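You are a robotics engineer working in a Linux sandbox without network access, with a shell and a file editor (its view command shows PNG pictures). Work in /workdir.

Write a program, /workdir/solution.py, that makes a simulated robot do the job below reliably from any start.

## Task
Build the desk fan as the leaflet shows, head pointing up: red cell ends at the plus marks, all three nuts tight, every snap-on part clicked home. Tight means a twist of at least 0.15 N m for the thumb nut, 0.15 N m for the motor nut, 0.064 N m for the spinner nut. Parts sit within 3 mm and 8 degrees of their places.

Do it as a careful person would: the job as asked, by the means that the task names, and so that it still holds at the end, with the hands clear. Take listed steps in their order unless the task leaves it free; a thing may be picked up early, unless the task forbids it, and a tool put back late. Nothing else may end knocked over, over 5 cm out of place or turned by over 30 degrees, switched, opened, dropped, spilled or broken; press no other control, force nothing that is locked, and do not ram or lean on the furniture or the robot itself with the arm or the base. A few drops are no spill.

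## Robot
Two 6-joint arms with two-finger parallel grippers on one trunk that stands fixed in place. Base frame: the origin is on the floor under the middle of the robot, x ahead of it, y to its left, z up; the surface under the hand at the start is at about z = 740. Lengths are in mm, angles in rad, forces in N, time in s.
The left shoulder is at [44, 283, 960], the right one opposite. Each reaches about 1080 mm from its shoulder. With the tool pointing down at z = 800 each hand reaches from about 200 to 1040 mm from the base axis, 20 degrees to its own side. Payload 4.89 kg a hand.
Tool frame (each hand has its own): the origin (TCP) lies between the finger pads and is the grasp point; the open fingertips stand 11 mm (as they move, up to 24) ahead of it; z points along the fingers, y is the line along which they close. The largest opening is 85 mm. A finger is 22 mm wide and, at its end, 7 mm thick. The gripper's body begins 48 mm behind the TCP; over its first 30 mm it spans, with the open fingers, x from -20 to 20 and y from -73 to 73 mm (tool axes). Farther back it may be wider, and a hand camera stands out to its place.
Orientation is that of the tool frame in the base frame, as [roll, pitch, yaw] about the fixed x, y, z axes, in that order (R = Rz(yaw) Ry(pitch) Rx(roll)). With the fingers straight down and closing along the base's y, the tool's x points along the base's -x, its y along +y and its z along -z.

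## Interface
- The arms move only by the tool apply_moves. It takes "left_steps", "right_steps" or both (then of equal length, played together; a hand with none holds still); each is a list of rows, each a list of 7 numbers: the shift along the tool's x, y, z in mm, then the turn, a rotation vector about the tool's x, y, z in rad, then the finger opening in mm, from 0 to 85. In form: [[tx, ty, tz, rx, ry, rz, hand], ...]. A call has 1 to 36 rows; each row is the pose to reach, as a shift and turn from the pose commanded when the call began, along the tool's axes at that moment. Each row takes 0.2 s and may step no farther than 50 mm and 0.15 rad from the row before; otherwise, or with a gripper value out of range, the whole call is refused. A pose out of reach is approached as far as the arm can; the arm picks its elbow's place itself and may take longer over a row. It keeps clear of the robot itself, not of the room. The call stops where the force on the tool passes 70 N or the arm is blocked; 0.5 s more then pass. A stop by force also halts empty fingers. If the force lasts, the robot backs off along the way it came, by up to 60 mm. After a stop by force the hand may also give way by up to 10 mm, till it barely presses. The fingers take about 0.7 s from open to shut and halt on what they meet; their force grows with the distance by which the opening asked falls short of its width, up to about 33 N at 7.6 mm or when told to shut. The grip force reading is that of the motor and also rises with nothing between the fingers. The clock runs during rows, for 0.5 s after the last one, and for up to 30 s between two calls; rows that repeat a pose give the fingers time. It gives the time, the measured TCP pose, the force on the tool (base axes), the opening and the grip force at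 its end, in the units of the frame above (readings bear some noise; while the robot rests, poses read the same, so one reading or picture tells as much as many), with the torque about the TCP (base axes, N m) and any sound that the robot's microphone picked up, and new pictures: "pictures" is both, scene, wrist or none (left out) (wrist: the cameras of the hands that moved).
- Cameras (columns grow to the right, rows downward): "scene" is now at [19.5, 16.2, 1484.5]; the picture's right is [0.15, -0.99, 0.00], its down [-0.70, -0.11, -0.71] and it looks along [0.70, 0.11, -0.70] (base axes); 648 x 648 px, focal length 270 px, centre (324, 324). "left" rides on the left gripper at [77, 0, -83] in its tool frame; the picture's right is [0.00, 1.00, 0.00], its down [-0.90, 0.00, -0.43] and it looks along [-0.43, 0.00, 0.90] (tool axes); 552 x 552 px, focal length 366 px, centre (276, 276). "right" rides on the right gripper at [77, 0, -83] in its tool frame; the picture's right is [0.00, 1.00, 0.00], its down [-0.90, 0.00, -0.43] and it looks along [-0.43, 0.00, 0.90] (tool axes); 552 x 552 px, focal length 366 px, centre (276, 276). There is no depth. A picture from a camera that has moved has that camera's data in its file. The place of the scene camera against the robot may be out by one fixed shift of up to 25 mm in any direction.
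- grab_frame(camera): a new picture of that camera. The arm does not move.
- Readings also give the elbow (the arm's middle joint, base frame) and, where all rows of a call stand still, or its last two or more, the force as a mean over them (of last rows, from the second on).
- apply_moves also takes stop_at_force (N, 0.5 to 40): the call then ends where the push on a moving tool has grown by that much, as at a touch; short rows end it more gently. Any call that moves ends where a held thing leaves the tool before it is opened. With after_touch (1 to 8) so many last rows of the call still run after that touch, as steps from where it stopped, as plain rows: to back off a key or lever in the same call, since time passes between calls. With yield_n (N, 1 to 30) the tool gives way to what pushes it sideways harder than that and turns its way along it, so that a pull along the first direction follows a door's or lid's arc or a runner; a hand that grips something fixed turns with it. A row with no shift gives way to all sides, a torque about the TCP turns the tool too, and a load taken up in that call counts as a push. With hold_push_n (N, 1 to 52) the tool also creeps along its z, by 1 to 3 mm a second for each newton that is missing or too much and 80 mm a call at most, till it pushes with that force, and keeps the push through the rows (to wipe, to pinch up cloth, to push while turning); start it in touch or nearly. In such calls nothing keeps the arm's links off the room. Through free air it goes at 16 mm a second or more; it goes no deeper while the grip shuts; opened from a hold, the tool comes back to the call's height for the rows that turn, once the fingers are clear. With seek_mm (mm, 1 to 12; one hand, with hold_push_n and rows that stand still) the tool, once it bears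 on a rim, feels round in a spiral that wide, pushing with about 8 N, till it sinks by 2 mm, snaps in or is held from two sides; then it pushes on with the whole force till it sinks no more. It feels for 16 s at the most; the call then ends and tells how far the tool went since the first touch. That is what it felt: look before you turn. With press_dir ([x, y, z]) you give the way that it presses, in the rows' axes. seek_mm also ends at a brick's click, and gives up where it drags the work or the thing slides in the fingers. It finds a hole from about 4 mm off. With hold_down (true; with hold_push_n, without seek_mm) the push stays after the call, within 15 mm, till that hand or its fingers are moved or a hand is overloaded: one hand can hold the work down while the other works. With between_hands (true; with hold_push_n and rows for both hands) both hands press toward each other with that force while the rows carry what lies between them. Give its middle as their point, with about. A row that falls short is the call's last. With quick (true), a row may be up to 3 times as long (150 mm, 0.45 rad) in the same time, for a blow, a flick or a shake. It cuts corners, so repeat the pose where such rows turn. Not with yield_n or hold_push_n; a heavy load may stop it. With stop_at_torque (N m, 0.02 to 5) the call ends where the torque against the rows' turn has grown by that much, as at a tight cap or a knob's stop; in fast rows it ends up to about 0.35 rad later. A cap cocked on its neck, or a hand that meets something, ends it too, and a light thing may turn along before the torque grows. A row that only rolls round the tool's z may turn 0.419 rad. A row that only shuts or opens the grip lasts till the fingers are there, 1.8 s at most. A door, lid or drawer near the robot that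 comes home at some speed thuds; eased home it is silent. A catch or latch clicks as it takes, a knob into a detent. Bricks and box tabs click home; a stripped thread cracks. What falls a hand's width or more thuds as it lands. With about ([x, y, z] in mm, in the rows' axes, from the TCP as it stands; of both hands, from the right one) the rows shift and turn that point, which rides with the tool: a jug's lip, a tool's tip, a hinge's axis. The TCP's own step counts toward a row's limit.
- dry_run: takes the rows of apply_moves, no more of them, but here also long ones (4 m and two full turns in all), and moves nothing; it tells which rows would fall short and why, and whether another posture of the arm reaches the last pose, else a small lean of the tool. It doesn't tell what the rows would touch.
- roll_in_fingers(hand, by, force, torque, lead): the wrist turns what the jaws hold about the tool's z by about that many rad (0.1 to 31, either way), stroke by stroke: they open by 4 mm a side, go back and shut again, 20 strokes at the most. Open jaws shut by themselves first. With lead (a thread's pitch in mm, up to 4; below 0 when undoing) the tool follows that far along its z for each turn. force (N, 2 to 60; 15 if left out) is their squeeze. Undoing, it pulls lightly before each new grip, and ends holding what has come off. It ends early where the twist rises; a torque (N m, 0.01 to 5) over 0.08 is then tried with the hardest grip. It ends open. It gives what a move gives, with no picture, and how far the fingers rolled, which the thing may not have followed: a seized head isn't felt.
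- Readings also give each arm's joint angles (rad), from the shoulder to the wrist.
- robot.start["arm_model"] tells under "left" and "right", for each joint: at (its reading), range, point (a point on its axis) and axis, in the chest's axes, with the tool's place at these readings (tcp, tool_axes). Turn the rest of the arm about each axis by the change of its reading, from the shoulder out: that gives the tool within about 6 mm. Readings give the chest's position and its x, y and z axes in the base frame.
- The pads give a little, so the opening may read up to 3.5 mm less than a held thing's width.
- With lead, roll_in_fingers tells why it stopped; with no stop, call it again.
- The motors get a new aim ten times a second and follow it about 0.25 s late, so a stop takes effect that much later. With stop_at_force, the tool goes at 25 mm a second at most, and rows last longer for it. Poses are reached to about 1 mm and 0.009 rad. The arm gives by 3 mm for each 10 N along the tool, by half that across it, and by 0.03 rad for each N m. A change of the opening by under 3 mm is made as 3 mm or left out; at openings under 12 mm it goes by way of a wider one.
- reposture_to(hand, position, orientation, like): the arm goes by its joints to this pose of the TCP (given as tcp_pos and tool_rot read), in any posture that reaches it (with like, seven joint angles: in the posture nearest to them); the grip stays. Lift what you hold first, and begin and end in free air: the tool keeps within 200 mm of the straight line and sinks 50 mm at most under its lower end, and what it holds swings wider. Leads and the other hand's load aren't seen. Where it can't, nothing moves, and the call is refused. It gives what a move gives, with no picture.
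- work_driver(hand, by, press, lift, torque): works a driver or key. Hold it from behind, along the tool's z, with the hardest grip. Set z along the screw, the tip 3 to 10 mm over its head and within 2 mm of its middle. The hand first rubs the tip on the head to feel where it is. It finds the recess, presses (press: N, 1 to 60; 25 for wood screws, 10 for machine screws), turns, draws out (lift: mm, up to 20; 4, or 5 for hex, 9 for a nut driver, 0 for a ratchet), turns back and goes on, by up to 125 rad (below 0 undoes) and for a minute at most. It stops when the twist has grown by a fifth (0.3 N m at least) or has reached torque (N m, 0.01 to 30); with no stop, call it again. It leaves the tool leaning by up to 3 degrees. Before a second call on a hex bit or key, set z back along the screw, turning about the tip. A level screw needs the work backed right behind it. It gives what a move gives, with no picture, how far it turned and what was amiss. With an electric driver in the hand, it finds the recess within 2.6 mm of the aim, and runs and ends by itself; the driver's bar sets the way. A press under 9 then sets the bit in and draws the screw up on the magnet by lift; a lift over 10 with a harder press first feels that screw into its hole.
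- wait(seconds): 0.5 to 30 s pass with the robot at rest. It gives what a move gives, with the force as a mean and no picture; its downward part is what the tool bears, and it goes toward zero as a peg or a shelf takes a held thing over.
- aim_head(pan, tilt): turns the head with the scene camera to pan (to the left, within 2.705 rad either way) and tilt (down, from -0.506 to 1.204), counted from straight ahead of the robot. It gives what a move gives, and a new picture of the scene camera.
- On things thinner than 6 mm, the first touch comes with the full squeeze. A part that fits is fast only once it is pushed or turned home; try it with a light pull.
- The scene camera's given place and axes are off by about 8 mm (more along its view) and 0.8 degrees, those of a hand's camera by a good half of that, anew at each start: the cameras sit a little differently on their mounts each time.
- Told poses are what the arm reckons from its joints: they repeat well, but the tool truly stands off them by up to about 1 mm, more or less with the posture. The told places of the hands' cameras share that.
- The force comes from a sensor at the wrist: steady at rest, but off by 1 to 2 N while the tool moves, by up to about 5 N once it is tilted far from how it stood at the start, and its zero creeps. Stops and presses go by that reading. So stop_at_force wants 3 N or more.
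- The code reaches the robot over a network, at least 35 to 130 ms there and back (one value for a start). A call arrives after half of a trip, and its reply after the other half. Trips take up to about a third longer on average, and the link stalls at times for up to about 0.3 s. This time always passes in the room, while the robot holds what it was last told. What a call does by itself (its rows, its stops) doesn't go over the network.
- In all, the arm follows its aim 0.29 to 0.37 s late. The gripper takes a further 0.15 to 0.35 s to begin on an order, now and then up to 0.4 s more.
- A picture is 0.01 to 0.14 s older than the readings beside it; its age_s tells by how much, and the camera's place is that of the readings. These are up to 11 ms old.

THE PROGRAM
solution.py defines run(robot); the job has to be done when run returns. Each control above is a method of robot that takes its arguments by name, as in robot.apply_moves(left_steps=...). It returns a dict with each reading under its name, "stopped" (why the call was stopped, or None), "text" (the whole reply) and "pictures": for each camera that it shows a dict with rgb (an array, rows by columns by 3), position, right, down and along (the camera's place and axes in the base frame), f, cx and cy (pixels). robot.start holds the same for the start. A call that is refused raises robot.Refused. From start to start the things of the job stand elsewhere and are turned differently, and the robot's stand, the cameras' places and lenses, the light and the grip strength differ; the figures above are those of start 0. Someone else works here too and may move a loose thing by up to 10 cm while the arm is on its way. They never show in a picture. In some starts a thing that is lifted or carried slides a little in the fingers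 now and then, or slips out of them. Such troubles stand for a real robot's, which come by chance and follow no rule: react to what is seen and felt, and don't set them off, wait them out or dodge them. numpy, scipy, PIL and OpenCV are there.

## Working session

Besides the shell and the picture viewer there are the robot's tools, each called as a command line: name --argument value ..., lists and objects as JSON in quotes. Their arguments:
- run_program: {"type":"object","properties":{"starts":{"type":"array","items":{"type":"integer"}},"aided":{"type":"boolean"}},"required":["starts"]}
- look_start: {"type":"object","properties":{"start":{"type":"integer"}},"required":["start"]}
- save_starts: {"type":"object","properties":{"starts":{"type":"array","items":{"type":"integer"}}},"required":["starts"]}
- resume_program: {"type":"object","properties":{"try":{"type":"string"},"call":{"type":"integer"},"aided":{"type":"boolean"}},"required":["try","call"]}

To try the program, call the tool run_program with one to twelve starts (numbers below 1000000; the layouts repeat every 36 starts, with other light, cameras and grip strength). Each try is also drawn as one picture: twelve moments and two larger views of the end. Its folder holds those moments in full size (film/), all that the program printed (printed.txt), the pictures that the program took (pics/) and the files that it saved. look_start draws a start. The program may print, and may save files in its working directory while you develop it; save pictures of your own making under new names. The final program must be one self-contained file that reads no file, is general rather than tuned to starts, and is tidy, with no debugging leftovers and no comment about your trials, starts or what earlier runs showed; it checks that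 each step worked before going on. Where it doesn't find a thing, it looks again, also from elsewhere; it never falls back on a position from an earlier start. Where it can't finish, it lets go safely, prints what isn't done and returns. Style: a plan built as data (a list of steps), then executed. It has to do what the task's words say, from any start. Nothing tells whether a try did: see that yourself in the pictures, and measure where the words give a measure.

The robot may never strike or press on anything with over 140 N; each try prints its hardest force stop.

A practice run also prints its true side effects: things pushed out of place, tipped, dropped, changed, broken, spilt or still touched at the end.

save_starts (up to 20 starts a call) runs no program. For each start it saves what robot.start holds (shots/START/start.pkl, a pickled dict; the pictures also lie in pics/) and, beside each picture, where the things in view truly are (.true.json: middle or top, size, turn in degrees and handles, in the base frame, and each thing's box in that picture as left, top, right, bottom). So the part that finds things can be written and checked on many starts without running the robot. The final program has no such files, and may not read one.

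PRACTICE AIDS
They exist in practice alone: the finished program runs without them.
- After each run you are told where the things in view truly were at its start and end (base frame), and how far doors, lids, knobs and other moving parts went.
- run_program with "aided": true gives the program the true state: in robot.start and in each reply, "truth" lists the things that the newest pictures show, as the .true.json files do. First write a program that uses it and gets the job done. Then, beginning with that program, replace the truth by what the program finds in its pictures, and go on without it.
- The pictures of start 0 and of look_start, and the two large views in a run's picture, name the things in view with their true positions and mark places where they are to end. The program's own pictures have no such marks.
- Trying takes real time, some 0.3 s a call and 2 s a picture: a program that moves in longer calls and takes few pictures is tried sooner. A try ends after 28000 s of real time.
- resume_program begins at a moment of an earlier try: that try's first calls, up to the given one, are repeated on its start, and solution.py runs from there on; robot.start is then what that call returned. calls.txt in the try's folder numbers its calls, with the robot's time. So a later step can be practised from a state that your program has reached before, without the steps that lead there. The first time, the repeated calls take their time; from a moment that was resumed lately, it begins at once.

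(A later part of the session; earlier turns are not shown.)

```bash
cd /workdir && cat src/c_fit.py src/d_arm.py
```

```text
# --------------------------------------------------------------------------- fitting shapes to pictures

def ramp(value, zero, one):
    return np.clip((value - zero) / (one - zero), 0, 1)


class View:
    """One picture of a hand's camera, with the places of the camera and the tool."""

    def __init__(self, picture, tool, opening, correction, held=None):
        self.rgb, self.f = np.asarray(picture["rgb"], np.uint8), float(picture["f"])
        self.centre = np.array([picture["cx"], picture["cy"]], float) - 0.5
        axes = np.array([picture["right"], picture["down"], picture["along"]], float).T
        self.told = frame(picture["position"], Rotation.from_matrix(axes).as_matrix())
        self.tool, self.opening, self.correction = tool, opening, correction
        self.riders = [(finger_shape(opening), np.eye(4))] + ([held] if held else [])
        self.cache = {}

    @property
    def pose(self):
        return self.told @ self.correction

    @property
    def eye(self):
        return self.pose[:3, 3]

    def from_tool(self, riders=1):
        """The same picture, placed in the tool frame."""
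        view = copy.copy(self)
        view.told, view.tool, view.riders = inv(self.tool) @ self.told, np.eye(4), self.riders[:riders]
        return view

    def project(self, points):
        q = apply(inv(self.pose), points)
        return self.centre + self.f * q[..., :2] / np.maximum(q[..., 2:], 1.0)

    def shows(self, points, blockers=(), border=6):
        """Which points lie in the picture and not behind the fingers, their load or a blocker."""
        pixels = self.project(points)
        seen = (pixels > border).all(1) & (pixels < np.array(self.rgb.shape[1::-1]) - 1 - border).all(1)
        for shape, pose, grow in [(s, self.tool @ p, 1.2) for s, p in self.riders] + [(*b, -0.2) for b in blockers]:
            back = inv(pose)
            seen[seen] = ~shape.hides(apply(back, points[seen]), apply(back, self.eye), grow)
        return seen

    def cached(self, name, make):
        if name not in self.cache:
            self.cache[name] = make()
        return self.cache[name]

    @property
    def smooth(self):
        """The picture with its dark tones lifted and its grain smoothed, in hundredths of a grey level."""
        def make():
            lifted = (25500 * ((np.arange(256) + 12) / 267) ** 0.75).astype(np.uint16)
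            return cv2.GaussianBlur(lifted[self.rgb], (0, 0), 0.7)
        return self.cached("smooth", make)

    @property
    def edge_maps(self):
        """For eight directions, how clear an edge across that direction lies at or beside each pixel (0 to 255)."""
        def make():
            gx, gy = (cv2.Sobel(self.smooth, cv2.CV_32F, *d, scale=1 / 800) for d in ((1, 0), (0, 1)))
            xx, xy, yy = (cv2.blur((a * b).sum(2), (3, 3)) for a, b in ((gx, gx), (gx, gy), (gy, gy)))
            maps = []
            for a in np.arange(8) * math.pi / 8:
                power = np.sqrt(np.maximum((xx - yy) * math.cos(2 * a) + 2 * xy * math.sin(2 * a), 0))
                power = power * (power ** 2 / (xx + yy + 1e-3))
                maps.append(cv2.GaussianBlur(255 * power / (power + 6), (0, 0), 0.6).astype(np.uint8))
            return np.array(maps)
        return self.cached("edges", make)

    @property
    def colours(self):
        """How much every other pixel is of each colour (0 to 255), judged against the table's own."""
        def make():
            log = np.log(cv2.GaussianBlur(self.rgb, (0, 0), 0.9)[::2, ::2].astype(np.float32) + 8)
            u, v, light = log[..., 0] - log[..., 1], log[..., 2] - log[..., 1], log[..., 1]
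            teal = (u + v < -0.25) & (u < -0.2) & (np.abs(v) < 0.2)
            table = [np.median(c[teal]) for c in (u, v, light)] if teal.mean() > 0.03 else (-0.39, -0.02, 4.9)
            u, v, light = u - table[0], v - table[1], light - table[2]
            plain, tinted = ramp(np.abs(v), 0.14, 0.08), ramp(u, 0.14, 0.28)
            violet, bright = tinted * ramp(v, 0.06, 0.12), tinted * plain * ramp(light, -0.4, -0.15)
            maps = dict(table=ramp(u, 0.22, 0.12) * ramp(np.abs(v), 0.2, 0.12), violet=violet, bright=bright,
                        lilac=np.minimum(violet + 0.7 * bright * ramp(light, 0.25, 0.4), 1),
                        dark=tinted * plain * ramp(light, -0.15, -0.4), mesh=ramp(u, 0.03, 0.18) * plain,
                        green=ramp(u, 0.4, 0.25) * ramp(v, -0.12, -0.24), red=ramp(u, 0.55, 0.8),
                        gold=tinted * ramp(v, -0.1, -0.25), blue=ramp(u, 0.25, 0.1) * ramp(v, 0.15, 0.35),
                        dim=ramp(light, 0.0, -0.3))
            maps["laden"] = np.minimum(maps["dark"] + maps["green"] + maps["red"], 1)
            return {name: (255 * share).astype(np.uint8) for name, share in maps.items()}
        return self.cached("colours", make)

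    @property
    def worth(self):
        """What every other pixel tells of the table: more where it looks down steeply, nothing behind a finger."""
        def make():
            rows, columns = self.rgb.shape[:2]
            pixels = np.stack(np.meshgrid(np.arange(4, columns, 8), np.arange(4, rows, 8)), -1)
            rays = np.c_[(pixels.reshape(-1, 2) - self.centre) / self.f, np.ones(pixels.size // 2)]
            rays = rays / np.linalg.norm(rays, axis=1, keepdims=True) @ self.pose[:3, :3].T
            worth = (self.shows(self.eye + 250 * rays) * np.maximum(-rays[:, 2], 0) ** 3).reshape(pixels.shape[:2])
            worth[-5:] = 0
            worth = ndimage.minimum_filter(worth, 3, mode="nearest").astype(np.float32)
            return cv2.resize(worth, self.colours["table"].shape[::-1])
        return self.cached("worth", make)


def visible_edges(view, shape, pose, blockers):
    """The shape's edge points that the view shows, and the direction across each edge in the picture."""
    eye = apply(inv(pose), view.eye)
    points, tangents = shape.edges(eye)
    keep = ~shape.hides(points, eye, -0.25)
    keep[keep] = view.shows(apply(pose, points[keep]), blockers)
    points, tangents = points[keep], tangents[keep]
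    along = view.project(apply(pose, points + 0.2 * tangents)) - view.project(apply(pose, points))
    length = np.linalg.norm(along, axis=1)
    keep = length > 0.03
    return points[keep], tangents[keep], along[keep][:, ::-1] * [-1, 1] / length[keep, None]


def edge_offsets(view, pixels, normals, reach):
    """How far along each normal the nearest clear edge lies, in pixels, and a weight for it."""
    steps = np.arange(-reach - 1, reach + 1.01, 0.25)
    across = pixels[:, None] + steps[:, None] * normals[:, None]
    profile = 0
    for side in (-1, 0, 1):
        at = (across + side * normals[:, None, ::-1] * [1, -1]).astype(np.float32)
        profile = profile + cv2.remap(view.smooth, at[..., 0], at[..., 1], cv2.INTER_CUBIC) / 300
    slope, steps = np.linalg.norm(profile[:, 4:] - profile[:, :-4], axis=2), steps[2:-2]
    middle = slope[:, 1:-1]
    peak = (middle >= slope[:, :-2]) & (middle > slope[:, 2:]) & (middle > 4)
    merit = np.where(peak, np.sqrt(middle) * np.exp(-0.5 * (steps[1:-1] / (0.6 * reach)) ** 2), 0)
    row, k = np.arange(len(pixels)), merit.argmax(1) + 1
    a, b, c = slope[row, k - 1], slope[row, k], slope[row, k + 1]
    offset = steps[k] + 0.25 * np.clip(0.5 * (a - c) / np.minimum(a - 2 * b + c, -1e-6), -1, 1)
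    return offset, np.where(merit.max(1) > 0, np.minimum(b / 20, 1), 0)


@dataclass
class Match:
    """Points of a shape's edges, paired with the edges that a view shows."""
    view: View
    points: np.ndarray
    normals: np.ndarray
    pixels: np.ndarray
    weights: np.ndarray

    def linear(self, pose):
        """The misses in pixels, and how they change with a step of the thing and of the camera."""
        world, camera = apply(pose, self.points), self.view.pose
        q = apply(inv(camera), world)
        miss = ((self.view.project(world) - self.pixels) * self.normals).sum(1)
        pull = self.view.f / q[:, 2:] * np.c_[self.normals, -(self.normals * q[:, :2]).sum(1) / q[:, 2]]
        outer = pull @ camera[:3, :3].T
        return miss, np.c_[outer, np.cross(world - pose[:3, 3], outer)], -np.c_[pull, np.cross(q, pull)]


def match_edges(view, shape, pose, reach, blockers=()):
    points, _, normals = visible_edges(view, shape, pose, blockers)
    pixels = view.project(apply(pose, points))
    offset, weights = edge_offsets(view, pixels, normals, reach) if len(points) else (np.zeros(0), np.zeros(0))
    return Match(view, points, normals, pixels + offset[:, None] * normals, weights)


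@dataclass
class Fit:
    pose: np.ndarray
    share: float        # of the edge points in sight, the share that lies on a clear edge
    count: int          # edge points in sight
    spread: np.ndarray  # how uncertain each of the six steps is


def refine(shape, pose, views, leeway, blockers=(), reaches=(4, 3, 2, 1.5, 1.5), expected=None):
    """Draws the shape onto the edges in the views. leeway: how far it may be off, in mm and rad."""
    expected = pose if expected is None else expected
    stiffness = np.diag(1 / np.maximum(leeway, 1e-5) ** 2)
    for reach in reaches:
        matches = [match_edges(view, shape, pose, reach, blockers) for view in views]
        clear = np.concatenate([m.weights for m in matches])
        for _ in range(3):
            miss, slope, _ = (np.concatenate(part) for part in zip(*(m.linear(pose) for m in matches)))
            weight = clear / (1 + (miss / (0.25 * reach)) ** 2) * min(4, 200 / max(len(miss), 1))
            off = np.r_[pose[:3, 3] - expected[:3, 3], rotvec(pose[:3, :3] @ expected[:3, :3].T)]
            normal = slope.T @ (slope * weight[:, None]) + stiffness
            pose = nudged(pose, -np.linalg.solve(normal, slope.T @ (weight * miss) + stiffness @ off))
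    share = float(np.mean((np.abs(miss) < 0.8) * np.minimum(2 * clear, 1))) if len(miss) else 0.0
    return Fit(pose, share, len(miss), np.sqrt(np.diag(np.linalg.inv(normal))))


def share_at(shape, pose, views, blockers=()):
    return refine(shape, pose, views, np.zeros(6), blockers, (1.5,)).share


def edge_scores(shape, poses, views, blockers=(), seen_at=None):
    """How well the shape's edges lie on the pictures' edges at each of these poses (0 to 1)."""
    total, count = np.zeros(len(poses)), 0
    for view in views:
        points, tangents, _ = visible_edges(view, shape, poses[len(poses) // 2] if seen_at is None else seen_at,
                                            blockers)
        thin = max(1, len(points) // 130)
        points, tangents = points[::thin].astype(np.float32), tangents[::thin].astype(np.float32)
        for first in range(0, len(poses), 400):
            to_camera = (inv(view.pose) @ poses[first:first + 400]).astype(np.float32)
            turn = to_camera[:, :3, :3].transpose(0, 2, 1)
            q, t = points @ turn + to_camera[:, None, :3, 3], tangents @ turn
            flat = q[..., :2] / q[..., 2:]
            along = t[..., :2] - flat * t[..., 2:]
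            direction = np.rint(np.arctan2(along[..., 0], -along[..., 1]) * (8 / math.pi)).astype(int) % 8
            pixel = np.clip(np.rint(view.centre + view.f * flat).astype(int), 0, np.array(view.rgb.shape[1::-1]) - 1)
            total[first:first + 400] += view.edge_maps[direction, pixel[..., 1], pixel[..., 0]].sum(1)
        count += len(points)
    return total / 255 / max(count, 1)


def ladder(half, step):
    n = int(math.ceil(half / step))
    return np.arange(-n, n + 1) * step


def pose_grid(pose, xs=(0,), ys=(0,), zs=(0,), turns=((0, 0, 0),)):
    """The pose under every pairing of these shifts and turns, along the outer frame's axes."""
    shifts = np.stack(np.meshgrid(xs, ys, zs), -1).reshape(-1, 3)
    poses = np.repeat([nudged(pose, np.r_[0, 0, 0, t]) for t in turns], len(shifts), axis=0)
    poses[:, :3, 3] += np.tile(shifts, (len(turns), 1))
    return poses


def about_z(angles):
    return [(0, 0, a) for a in angles]


def search(shape, poses, views, leeway, blockers=(), tries=3, expected=None):
    """Refines the few best and distinct poses of a grid and gives the best fit."""
    scores, fits = edge_scores(shape, poses, views, blockers, expected), []
    size = np.linalg.norm(shape.edges(1e3 * UP)[0], axis=1).max()
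    for _ in range(tries):
        start = poses[scores.argmax()]
        fits.append(refine(shape, start, views, leeway, blockers, (3, 2, 1.5, 1.5)))
        apart = np.abs((poses - start)[:, :3] * [size, size, size, 1]).max((1, 2))
        scores = np.where(apart < 1.6, -1, scores)
        if scores.max() < 0:
            break
    return max(fits, key=lambda fit: fit.share)


def camera_from_pads(view):
    """A first correction of the camera's place, from where the finger pads appear."""
    own, shape = view.from_tool(riders=0), pad_shape(view.opening)
    shifts = pose_grid(np.eye(4), ladder(12, 0.7), ladder(12, 0.7), ladder(24, 1.0))
    shifts[:, :3, 3] = shifts[:, :3, 3] @ own.pose[:3, :3].T
    fit = search(shape, shifts, [own], [20, 20, 20, 0.015, 0.015, 0.015], tries=6)
    return inv(own.told) @ inv(fit.pose) @ own.pose, fit.share


def camera_from_turns(views, shape, poses):
    """The camera's correction that lets one still thing, found at these poses, and the pads agree in all views."""
    correction, pose = views[0].correction, poses[0]
    pads = [view.from_tool(riders=0) for view in views]
    for reach in (1.5, 2, 1.5, 1.5):
        matches = [match_edges(v, shape, p, reach) for v, p in zip(views, poses)]
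        pad_matches = [match_edges(v, pad_shape(v.opening), np.eye(4), 2) for v in pads]
        for softness in (5, 1, 0.4, 0.4):
            normal, pull = np.diag([0, 0, 0, 1e5, 1e5, 0, 0, 0, 0, 0, 0, 0]) + 1e-6 * np.eye(12), np.zeros(12)
            for m, moves, weight in [(m, 1, 1.0) for m in matches] + [(m, 0, 0.5) for m in pad_matches]:
                miss, thing, camera = m.linear(pose if moves else np.eye(4))
                slope, weight = np.c_[thing * moves, camera], weight * m.weights / (1 + (miss / softness) ** 2)
                normal, pull = normal + slope.T @ (slope * weight[:, None]), pull + slope.T @ (weight * miss)
            step = -np.linalg.solve(normal, pull)
            pose, correction = nudged(pose, step[:6]), correction @ frame(step[6:9], rot(step[9:]))
            for view in views + pads:
                view.correction = correction
        poses = [pose] * len(views)
    return correction, refine(shape, pose, views, np.full(6, 1e-5), reaches=(1.5,))



# --------------------------------------------------------------------------- arms

DOWN = frame(rotation=np.diag([-1.0, 1.0, -1.0]))   # fingers down, camera towards -x
STRETCH, ROLL = 808.0, 2.95                         # how far an arm may stretch and its wrist roll
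HAND_BALLS = np.array([(0, 0, -5, 32), (0, 42, -62, 32), (0, -42, -62, 32), (78, 0, -100, 36), (-36, 0, -100, 32),
                       (0, 0, -100, 46), (0, 0, -145, 46), (0, 0, -190, 50)], float)


class Trouble(Exception):
    """Something did not go as it should."""


@contextmanager
def reporting():
    """Prints a trouble and goes on."""
    try:
        yield
    except Trouble as trouble:
        print(f"Trouble: {trouble}.")


class Link:
    """The robot with its newest reply and the clicks that it has heard."""

    def __init__(self, robot):
        self.robot, self.reply, self.clicks = robot, robot.start, 0

    def call(self, control, **arguments):
        try:
            self.reply = getattr(self.robot, control)(**arguments)
        except self.robot.Refused as refusal:
            raise Trouble(f"the robot refused a call: {refusal}") from refusal
        self.clicks += sum(line.count("snap") for line in self.reply["text"].splitlines() if line.startswith("heard"))
        return self.reply


@dataclass
class Posture:
    stretch: float      # from the shoulder to the first wrist joint
    roll: float         # of the last joint
    bones: np.ndarray   # elbow, end of the forearm, first wrist joint, wrist centre


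class Arm:
    """One arm with its gripper and camera."""

    def __init__(self, link, name):
        self.link, self.name, self.side = link, name, 1 if name == "left" else -1
        self.shoulder = np.array([60.0, self.side * 420.0, 960.0])
        self.home = upright(380, self.side * 480, 1020) @ DOWN
        self.asked, self.correction = 85.0, np.eye(4)
        self.load, self.grip, self.width = None, None, 0.0   # the thing held, its pose in the tool frame, the opening

    def reading(self, what):
        return np.array(self.link.reply[f"{self.name}_{what}"], float)

    @property
    def pose(self):
        return frame(self.reading("tcp_pos"), Rotation.from_euler("xyz", self.reading("tool_rot")).as_matrix())

    @property
    def opening(self):
        return max(float(self.reading("gripper_width")), 0.0)

    def posture(self, pose):
        axis = pose[:3, 2]
        wrist = pose[:3, 3] - 242 * axis
        x, y, _ = wrist - self.shoulder
        heading = math.atan2(y, x) + self.side * math.asin(min(1.0, 134 / math.hypot(x, y)))
        out = np.array([math.cos(heading), math.sin(heading), 0])
        across = cross(UP, out)
        ahead = unit(cross(axis, across))
        joint = wrist - 100 * ahead
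        far, high = (joint - self.shoulder) @ out, joint[2] - self.shoulder[2]
        stretch = math.hypot(far, high)
        rise = math.atan2(high, far) + math.acos(min((425 ** 2 + stretch ** 2 - 392 ** 2) / (850 * stretch), 1))
        elbow = self.shoulder + 425 * (math.cos(rise) * out + math.sin(rise) * UP)
        roll = math.atan2(cross(ahead, pose[:3, 0]) @ axis, -ahead @ pose[:3, 0])
        return Posture(stretch, roll, np.array([elbow, joint + self.side * 127 * across, joint, wrist]))

    def balls(self, pose):
        """Centres and radii of balls that enclose the forearm, the wrist and the hand."""
        bones = self.posture(pose).bones
        centres = np.vstack([np.linspace(a, b, n) for a, b, n in zip(bones, bones[1:], (8, 3, 3))])
        return np.vstack([centres, apply(pose, HAND_BALLS[:, :3])]), np.r_[np.full(len(centres), 58), HAND_BALLS[:, 3]]

    def solids(self):
        """The hand, with the fingers as they are and as they are asked to be, and its load, in the tool frame."""
        openings = {round(self.opening), round(self.width if self.load else self.asked)}
        return ([(shape, np.eye(4)) for opening in openings for shape in hand_shapes(opening)]
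                + ([(self.load.kind.shape, self.grip)] if self.load else []))

    def strain(self, pose):
        """How awkward the pose is; infinite if the arm can't reach it and a little above it."""
        posture = self.posture(raised(pose, 45))
        if posture.stretch > STRETCH or abs(posture.roll) > ROLL:
            return math.inf
        return (posture.roll / ROLL) ** 4 + 2 * max(0, (posture.stretch - 760) / (STRETCH - 760)) ** 2

    def facing(self, point):
        """The tool pointing down at the point, its wrist in the middle of its range."""
        pose = upright(*point) @ DOWN
        return pose @ turned(z=self.posture(pose).roll)

    def within_reach(self, pose):
        """The pose, drawn level towards the shoulder as far as need be."""
        for _ in range(6):
            excess = self.posture(pose).stretch - STRETCH - 3
            if excess <= 0:
                break
            pose = shifted(pose, (excess + 0.5) * unit((self.shoulder - pose[:3, 3]) * [1, 1, 0]))
        return pose

    def column(self, pose, first, last, step):
        """Poses straight over this one, from one height to the other."""
        heights = np.linspace(first, last, math.ceil(abs(last - first) / step) + 1)[1:]
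        return [self.within_reach(raised(pose, height - pose[2, 3])) for height in heights]

    def path(self, start, goal, step=45.0, bulge=0.0):
        """Poses along a line, bent towards the robot by the bulge; the wrist rolls the way that stays in range."""
        normal = cross(start[:3, 2], goal[:3, 2])
        swing = normal / max(np.linalg.norm(normal), 1e-9) * math.acos(np.clip(start[:3, 2] @ goal[:3, 2], -1, 1))
        twist = rotvec((rot(swing) @ start[:3, :3]).T @ goal[:3, :3])[2]

        def at(t):
            return frame(start[:3, 3] + t * (goal[:3, 3] - start[:3, 3]) - [bulge * math.sin(math.pi * t), 0, 0],
                         rot(t * swing) @ start[:3, :3] @ rot((0, 0, t * twist)))

        end = np.unwrap([self.posture(at(t)).roll for t in np.linspace(0, 1, 7)])[-1]
        twist += end - wrap(end)
        rows = max(1, math.ceil(max((gap(start, goal)[0] + math.pi * bulge) / step,
                                    math.hypot(np.linalg.norm(swing), twist) / 0.135)))
        return [self.within_reach(at(k / rows)) for k in range(1, rows + 1)]

    def send(self, rows, **options):
        """One call with these shifts and turns; tells why it was stopped, if it was."""
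        steps = [[*map(float, row), self.asked] for row in rows]
        stopped = self.link.call("apply_moves", **{f"{self.name}_steps": steps}, **options)["stopped"]
        if self.load and stopped and not options:
            self.link.call("wait", seconds=1.0)
        if self.load and self.opening < self.width - 3.5:
            thing, self.load = self.load, None
            thing.pose = upright(*self.pose[:2, 3], TABLE_Z)
            raise Trouble(f"the {thing.kind.name} slipped out of the fingers")
        return stopped

    def follow(self, poses, **options):
        """Runs through the poses; tells why it was stopped, if it was."""
        while poses:
            back, rows = inv(self.pose), []
            for pose in poses[:36]:
                step = back @ pose
                if rows and np.linalg.norm(rotvec(step)) > 2.8:
                    break
                rows.append([*step[:3, 3], *rotvec(step)])
            poses = poses[len(rows):]
            stopped = self.send(rows, **options)
            if stopped:
                return stopped
        return None

    def run_through(self, poses):
        """A move through free air."""
        stopped = self.follow(poses + poses[-1:])
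        if stopped:
            raise Trouble(f"the {self.name} arm was stopped: {stopped}")

    def move(self, goal, step=45.0):
        self.run_through(self.path(self.pose, goal, step))

    def rise(self, by):
        height = self.pose[2, 3]
        self.run_through(self.column(self.pose, height, height + by, 12))

    def descend(self, goal, step=4.0, force=5.0):
        """Goes straight down the line over the goal, slowly, to the goal or a touch; tells whether it touched."""
        return bool(self.follow(self.column(goal, self.pose[2, 3], goal[2, 3], step), stop_at_force=force))

    def stand(self, rows=2, **options):
        return self.send([[0] * 6] * rows, **options)

    def press(self, force, rows=7, **options):
        """Pushes straight down. The arm gives more along the tool than across it, so it is aimed to make up for that."""
        down = -self.pose[2, :3]
        return self.stand(rows, hold_push_n=force, press_dir=list(map(float, unit(down * [1, 1, 2]))), **options)

    def roll(self, by, step, **options):
        """Rolls the tool about its own axis; tells why it was stopped, if it was."""
        angles = np.linspace(0, by, math.ceil(abs(by) / step) + 1)[1:]
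        return self.send([[0, 0, 0, 0, 0, angle] for angle in angles], **options)

    def twist(self, rows):
        """The torque against a clockwise turn, read while the tool stands for so many rows."""
        self.stand(rows)
        return self.reading("ft_torque")[2]

    def fingers(self, opening):
        self.asked = float(np.clip(opening, 0, 85))
        self.stand()
        return self.opening

    def view(self):
        picture = self.link.robot.grab_frame(camera=self.name)["pictures"][self.name]
        held = (self.load.kind.shape, self.grip) if self.load else None
        return View(picture, self.pose, self.opening, self.correction, held)
```

```bash
cd /workdir && cat src/e_kinds.py src/f_find.py
```

```text
# --------------------------------------------------------------------------- the things of the job

LEANS = (0, 0.17, -0.17, 0.35, -0.35, 0.52, -0.52, 0.68, -0.68)
ANY_YAW = tuple(np.arange(24) * TURN / 24)
FLATS, CROSS = (0, math.pi), (math.pi / 2, -math.pi / 2)


@dataclass
class Grip:
    """A way to hold a thing, in its own frame."""
    width: float                    # of what the fingers close on
    tips: float                     # height of the fingertips
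    yaws: tuple = ANY_YAW           # the tool's turn about the thing's z
    offsets: tuple = (0,)           # of the pads' middle, across the line along which they close
    fitting: bool = True            # False: good only for moving the thing on the table

    def pose(self, yaw, offset, lean):
        """The tool's pose. It leans about the line along which the fingers close."""
        corner = 6.5 * abs(math.sin(lean)) - 4.5 * (1 - math.cos(lean))
        return (turned(z=yaw) @ frame((offset, 0, self.tips + corner + 4 * math.cos(lean))) @ turned(y=-lean) @ DOWN
                @ frame((0, 0, 4 - tip_of(self.width))))


@dataclass(eq=False)
class Kind:
    name: str
    shape: Shape
    colour: str                     # of its upper faces
    period: float                   # the turn after which it looks the same; 0 if it is round
    grips: tuple = ()
    marks: tuple = ()               # telling points with their colours
    count: int = 1
    rests: tuple = (0.0,)           # heights over the table at which it may lie

    @cached_property
    def bounds(self):
        """Radius and height."""
        points = self.shape.edges(np.array([1e3, 0, 0]))[0]
        return np.hypot(points[:, 0], points[:, 1]).max(), points[:, 2].max()

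    @property
    def radius(self):
        return self.bounds[0]

    @property
    def height(self):
        return self.bounds[1]

    def turns(self, step):
        """Turns about z that cover all its looks and move its rim by about this many mm each."""
        return np.linspace(0, self.period, max(1, math.ceil(self.period * self.radius / step)), endpoint=False)

    def leeway(self, shift, height, tilt):
        return [shift, shift, height, tilt, tilt, 0.2 if self.period else 0]

    @cached_property
    def probes(self):
        """Groups of points with the colour that each should show: on the thing, around it and its marks."""
        if not self.colour:
            return [[mark for mark in self.marks if (mark[1] == "table") == around] for around in (False, True)]
        step = max(1.5, self.radius / 22)
        axis, levels = ladder(self.radius + 8, step), np.arange(0.5, self.height + 1, 2.0)
        grid = np.stack(np.meshgrid(axis, axis, levels, indexing="ij"), -1)
        solid = np.array([self.shape.distance(row.reshape(-1, 3)) < 0.6 for row in grid]).reshape(grid.shape[:3])
        tops, foot = (solid * (levels + 1)).max(2), solid.any(2)
        inside = ndimage.distance_transform_edt(foot) * step > 2
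        away, nearest = ndimage.distance_transform_edt(~ndimage.binary_fill_holes(foot), return_indices=True)
        outside, tops, groups = np.abs(away * step - 5.5) < 0.7 * step, tops[tuple(nearest)], []
        for where, colour, count in ((inside, self.colour, 36), (outside, "table", 24)):
            cells = np.random.default_rng(0).permutation(np.argwhere(where))[:count]
            groups.append([((axis[i], axis[j], tops[i, j]), colour) for i, j in cells])
        return groups + ([list(self.marks)] if self.marks else [])


def ring(r, z, colour, n=8):
    return tuple(((r * math.cos(a), r * math.sin(a), z), colour) for a in np.arange(n) * TURN / n)


LEAFLET_MARKS = (tuple(((5, y, 8), "bright") for y in range(-204, 205, 24))
                 + tuple(((-7, y, 0), "table") for y in range(-200, 201, 40))
                 + tuple(((x, y, 0), "table") for x in range(4, 60, 8) for y in (-224, 224)))

LEAFLET = Kind("leaflet", leaflet_shape(), None, TURN, marks=LEAFLET_MARKS)
TRAY = Kind("cell holder", tray_shape(), "laden", TURN)
BASE = Kind("base", base_shape(), "lilac", TURN, marks=(((37, 24, 6), "red"), ((-37, 24, 6), "red")))
BALLAST = Kind("ballast", ballast_shape(), "bright", 0, (Grip(32, 9),))
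CELL = Kind("cell", cell_shape(), "green", TURN,
            (Grip(18.2, 7.2, FLATS, (-21, 21)), Grip(18.2, 4, FLATS, fitting=False), Grip(64.6, 6, CROSS, fitting=False)),
            marks=(((28, 0, 17), "red"),), count=2, rests=(0.0, 4.0, 8.0))
BOARD = Kind("speed board", board_shape(), None, TURN, (Grip(6, 12.5),),
             marks=(((-15, 1, 6), "bright"), ((-15, 5, 6), "bright"), *ring(5.5, 11, "blue", 6), *ring(28, 0, "table")))
DECK = Kind("deck", deck_shape(), "lilac", TURN, (Grip(43.8, 7.7),), marks=(((0, -43, 6), "dim"),))
KNOB = Kind("speed knob", knob_shape(), "bright", TURN, (Grip(24, 3),))
YOKE = Kind("yoke", yoke_shape(), "violet", math.pi, (Grip(29.6, 0.8, FLATS, (26, -26)),))
THUMB_NUT = Kind("thumb nut", thumb_nut_shape(), "dark", 0, (Grip(29.6, 7),))
MOTOR_GUARD = Kind("motor guard", motor_guard_shape(), "mesh", math.pi, (Grip(39.6, 12),))
CAP = Kind("pivot cap", cap_shape(), "bright", math.pi,
           (Grip(41.2, 9.5, FLATS), Grip(15.5, 8, CROSS, fitting=False)), count=2)
MOTOR = Kind("motor", motor_shape(), "bright", math.pi, (Grip(24, 22.5, FLATS), Grip(32, 18, CROSS, fitting=False)))
MOTOR_NUT = Kind("motor nut", motor_nut_shape(), "dark", 0, (Grip(49, 5),))
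ROTOR = Kind("rotor", rotor_shape(), "violet", TURN / 5, (Grip(28, 15),))
SPINNER_NUT = Kind("spinner nut", spinner_nut_shape(), "bright", 0, (Grip(25.4, 4),))
DOMED_GUARD = Kind("domed guard", domed_guard_shape(), "mesh", math.pi, (Grip(36.8, 30),))
PIN = Kind("push pin", pin_shape(), "dark", 0, (Grip(13, 12.5, offsets=(0, 4.5, -4.5)),),
           count=2, rests=(0.0, 8.5))
PLUG = Kind("hub plug", plug_shape(), None, 0, (Grip(38.2, 9),),
            marks=(*ring(6, 17, "gold"), *ring(14.5, 17, "violet"), *ring(25, 17, "table")))

KINDS = (LEAFLET, TRAY, BASE, DECK, YOKE, MOTOR_GUARD, DOMED_GUARD, ROTOR, CELL, MOTOR_NUT, PLUG, BOARD, MOTOR,
         BALLAST, THUMB_NUT, CAP, SPINNER_NUT, KNOB, PIN)


@dataclass(eq=False)
class Thing:
    kind: Kind
    pose: np.ndarray
    fitted: bool = False            # it is part of the fan by now
    fast: bool = False              # it is pushed or turned home

    @property
    def solid(self):
        return self.kind.shape, self.pose

    @property
    def position(self):
        return self.pose[:3, 3]

    def distance(self, points):
        return self.kind.shape.distance(apply(inv(self.pose), points))

    def excludes(self, kind, places):
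        """At which of these places a thing of that kind has no room beside this one."""
        if self.kind is TRAY and kind is CELL:
            return np.zeros(len(places), bool)
        if self.kind in (LEAFLET, TRAY, YOKE, CELL, CAP, BOARD):
            return self.distance(places + 4 * UP) < 1
        core = min(self.kind.radius, 0.6 * self.kind.radius + 10)
        return np.linalg.norm((places - self.position)[:, :2], axis=1) < core + 0.3 * kind.radius


# --------------------------------------------------------------------------- finding things on the table

class Chart:
    """The colours that some views show over a stretch of the table, as maps seen from above."""
    STEP = 2.5

    def __init__(self, views, low, high):
        self.views, self.low = views, np.array(low, float)
        self.size = tuple(int(n) for n in (np.array(high) - low) / self.STEP)
        self.layers, self.worths = {}, {}

    def warp(self, view, picture, level):
        plane = np.array([[self.STEP, 0, self.low[0]], [0, self.STEP, self.low[1]], [0, 0, TABLE_Z + level], [0, 0, 1]])
        lens = np.array([[view.f, 0, view.centre[0]], [0, view.f, view.centre[1]], [0, 0, 2]])
        return cv2.warpPerspective(picture, lens @ (inv(view.pose) @ plane)[:3], self.size,
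                                   flags=cv2.INTER_LINEAR | cv2.WARP_INVERSE_MAP)

    def layer(self, colour, height):
        """Where this colour is at this height. Bare table needs to show in one view only."""
        level = 6 * round(height / 6)
        if (colour, level) not in self.layers:
            if colour == "table":
                shares = (self.warp(v, v.colours[colour] * (v.worth > 0.1), level) for v in self.views)
                layer = reduce(np.maximum, shares)
            else:
                if level not in self.worths:
                    self.worths[level] = (sum(self.warp(v, v.worth, level) for v in self.views) + 0.02).astype("f2")
                layer = sum(self.warp(v, v.colours[colour] * v.worth, level) for v in self.views) / self.worths[level]
            self.layers[colour, level] = np.pad(layer.astype(np.uint8), 92)
        return self.layers[colour, level]

    @cached_property
    def bench(self):
        """The places that lie well within the table's edges."""
        labels, _ = ndimage.label(ndimage.binary_opening(self.layer("table", 0)[92:-92, 92:-92] > 128, iterations=3))
        mask = np.zeros(labels.shape, np.uint8)
        if labels.any():
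            largest = (labels == np.bincount(labels[labels > 0]).argmax()).astype(np.uint8)
            cv2.fillConvexPoly(mask, cv2.convexHull(cv2.findNonZero(largest)), 1)
        return cv2.erode(mask, np.ones((9, 9), np.uint8))

    def likeness(self, kind):
        """For each place, how well the kind's colours fit there (0 to 1), and the turn at which they do."""
        columns, rows = self.size
        best, turns = np.zeros((rows, columns), np.float32), np.zeros((rows, columns), np.float32)
        for yaw in kind.turns(7):
            score, turn = np.ones((rows, columns), np.float32), rot((0, 0, yaw))
            for floor, group in zip((0.0, 0.3, 0.4), kind.probes):
                total = np.zeros((rows, columns), np.uint16)
                for point, colour in group:
                    i, j = np.rint((turn @ point)[:2] / self.STEP).astype(int) + 92
                    total += self.layer(colour, point[2])[j:j + rows, i:i + columns]
                score *= np.float32(floor) + total * np.float32((1 - floor) / 255 / len(group))
            turns[score > best] = yaw
            np.maximum(best, score, out=best)
        return best * self.bench, turns

    def proposals(self, kind, taken):
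        """Poses of the kind that are clear of the things taken, the likeliest first."""
        score, turns = self.likeness(kind)
        j, i = np.nonzero(score > 0.1)
        places = np.c_[self.low + self.STEP * np.c_[i, j], np.full(len(i), TABLE_Z)]
        for thing in taken:
            score[j, i] *= ~thing.excludes(kind, places)
        floor = max(0.1, 0.25 * score.max())
        for _ in range(60):
            j, i = np.unravel_index(score.argmax(), score.shape)
            if score[j, i] < floor:
                return
            yield upright(*(self.low + self.STEP * np.array([i, j])), TABLE_Z, turns[j, i])
            cv2.circle(score, (int(i), int(j)), int(max(0.6 * kind.radius, 10) / self.STEP), 0, -1)


def clashes(thing, other):
    """Whether two things would take up the same room."""
    small, large = sorted((thing, other), key=lambda t: t.kind.radius)
    return bool(large.excludes(small.kind, small.position[None])[0])


def nearest_views(views, pose, kind, most=3):
    """The views that show the place best."""
    ring = apply(pose, [(x * kind.radius, y * kind.radius, 10) for x, y in ((0, 0), (1, 0), (-1, 0), (0, 1), (0, -1))])
    merits = [v.shows(ring).mean() ** 2 / np.linalg.norm(v.eye - ring[0]) ** 2 for v in views]
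    return [views[k] for k in np.argsort(merits)[::-1][:most] if merits[k] > 0]


def colour_match(kind, pose, views, blockers):
    """How well the colours on the thing and of its marks agree with the views (0 to 1)."""
    match = 1.0
    for floor, group in zip((0.0, 0.4), kind.probes[::2]):
        points, shares = apply(pose, [point for point, _ in group]), []
        for view in views:
            pixels = np.rint(view.project(points) / 2).astype(int)
            shares += [view.colours[colour][y, x] / 255
                       for (x, y), (_, colour), seen in zip(pixels, group, view.shows(points, blockers)) if seen]
        match *= floor + (1 - floor) * (np.mean(shares) if shares else 0.5)
    return match


def merit_of(kind, fit, views, blockers):
    return fit.share * min(1, fit.count / 25) * (0.25 + 0.75 * colour_match(kind, fit.pose, views, blockers))


def best_turn(kind, fit, views, blockers):
    """Tries the thing at all its turns, going by the edges that tell them apart."""
    pixel = min(np.linalg.norm(view.eye - fit.pose[:3, 3]) / view.f for view in views)
    yaws, near = kind.turns(1.2 * pixel), ladder(0.7, 0.7)
    poses = pose_grid(fit.pose, near, near, turns=about_z(yaws))
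    scores = edge_scores(kind.shape.telling, poses, views, blockers, fit.pose).reshape(len(yaws), -1).max(1)
    peaks = np.flatnonzero(scores == ndimage.maximum_filter1d(scores, 9, mode="wrap"))
    starts = [*yaws[peaks[np.argsort(-scores[peaks])[:3]]], 0, kind.period / 2]
    fits = [refine(kind.shape, fit.pose @ turned(z=yaw), views, kind.leeway(5, 0.5, 0.003), blockers, (3, 2, 1.5, 1.5))
            for yaw in starts]
    return max(fits, key=lambda f: merit_of(kind, f, views, blockers)
               * (0.5 + share_at(kind.shape.telling, f.pose, views, blockers)))


def sloping_cell(fit, views, blockers):
    """A cell may lie with one end on its holder."""
    slopes, near = [fit.pose[:3, 1] * a for a in ladder(0.24, 0.04)], ladder(3, 1)
    other = search(CELL.shape, pose_grid(fit.pose, near, near, ladder(4, 1), slopes), views, CELL.leeway(5, 4, 0.15),
                   blockers, 2)
    lying = upright(*apply(other.pose, (0, 0, 9)), yaw_of(other.pose)) @ turned(y=-math.asin(other.pose[2, 0]))
    other.pose = lying @ frame((0, 0, -9))
    return other if other.share > fit.share + 0.1 else fit


def settle(kind, pose, views, blockers, span):
    """Fits a thing that lies on the table within the span of this pose, at any turn; gives the fit and its merit."""
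    pixel = min(np.linalg.norm(view.eye - pose[:3, 3]) / view.f for view in views)
    pose, leeway = upright(*pose[:2, 3], TABLE_Z, yaw_of(pose)), kind.leeway(5, 0.5, 0.003)
    wobble = ladder(8 / kind.radius, 2 * pixel / kind.radius) if kind.period else [0]
    shifts = ladder(span, 1.6 * pixel)
    fits = [search(kind.shape, pose_grid(pose @ turned(z=flip), shifts, shifts, [rest], about_z(wobble)), views,
                   leeway, blockers, 2) for rest, flip in product(kind.rests, FLATS[:1 + (kind is TRAY)])]
    fit = max(fits, key=lambda f: f.share - 0.1 * (f.pose[2, 3] > TABLE_Z + 2.5))
    if kind.period and fit.share > 0.2:
        fit = best_turn(kind, fit, views, blockers)
    if kind is CELL and len(views) > 1:
        fit = sloping_cell(fit, views, blockers)
    return fit, merit_of(kind, fit, views, blockers)


def choose(offers, wanted, known):
    """The best offers that are wanted and clash with nothing, with their merits."""
    chosen = {}
    for merit, thing in sorted(offers, key=lambda offer: -offer[0]):
        missing = wanted.count(thing.kind) - sum(other.kind is thing.kind for other in chosen)
        if merit > 0.3 and missing and not any(clashes(thing, other) for other in [*known, *chosen]):
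            chosen[thing] = merit
            thing.merit = merit; thing.rivals = [(round(m, 2), t.kind.name) for m, t in offers if t is not thing and (t.kind is thing.kind or gap(t.pose, thing.pose)[0] < 15) and m > .2]  # DEV
    return chosen


def pins_on(tray, views):
    """Likely poses of a pin that stands on the holder, where its colour does not tell."""
    near, shifts = nearest_views(views, tray.pose, TRAY), ladder(56, 1.0)
    poses = pose_grid(tray.pose, shifts, shifts, [PIN.rests[1]])
    scores = edge_scores(PIN.shape, poses, near, seen_at=shifted(tray.pose, 9 * UP))
    for _ in range(3 if near else 0):
        best = poses[scores.argmax()]
        scores[np.linalg.norm(poses[:, :3, 3] - best[:3, 3], axis=1) < 9] = 0
        yield best


def find_things(chart, wanted, known):
    """Looks for things of the wanted kinds on the chart, large ones first; gives those found."""
    views, found = chart.views, [Thing(LEAFLET, pose) for pose in islice(chart.proposals(LEAFLET, []), LEAFLET in wanted)]
    wanted = [kind for kind in wanted if kind is not LEAFLET]
    for least, most in ((50, math.inf), (10, 50), (0, 10)):
        taken, offers, chosen = known + found, [], {}
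        sources = {k: chart.proposals(k, taken) for k in dict.fromkeys(wanted) if least < k.radius <= most}
        if PIN in sources:
            sources[PIN] = chain(islice(sources[PIN], 6), *(pins_on(t, views) for t in taken if t.kind is TRAY),
                                 sources[PIN])
        for attempt in range(4):
            sure = [thing for thing, merit in chosen.items() if merit > 0.55]
            for kind, source in sources.items():
                lacking = wanted.count(kind) - sum(thing.kind is kind for thing in sure)
                free = (pose for pose in source if not any(clashes(Thing(kind, pose), t) for t in sure))
                doubtful = [thing.pose for thing in chosen if thing.kind is kind and thing not in sure]
                for pose in [*islice(free, lacking and lacking + (1 if least == 50 else 2)), *doubtful * (attempt == 1)]:
                    near = nearest_views(views, pose, kind)
                    if near:
                        blockers = [t.solid for t in taken if gap(t.pose, pose)[0] < 150 + t.kind.radius]
                        fit, merit = settle(kind, pose, near, blockers, 6 + min(kind.radius, 90) / 20)
                        offers.append((merit, Thing(kind, fit.pose)))
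            chosen = choose(offers, wanted, taken)
        found += chosen
    return found
```

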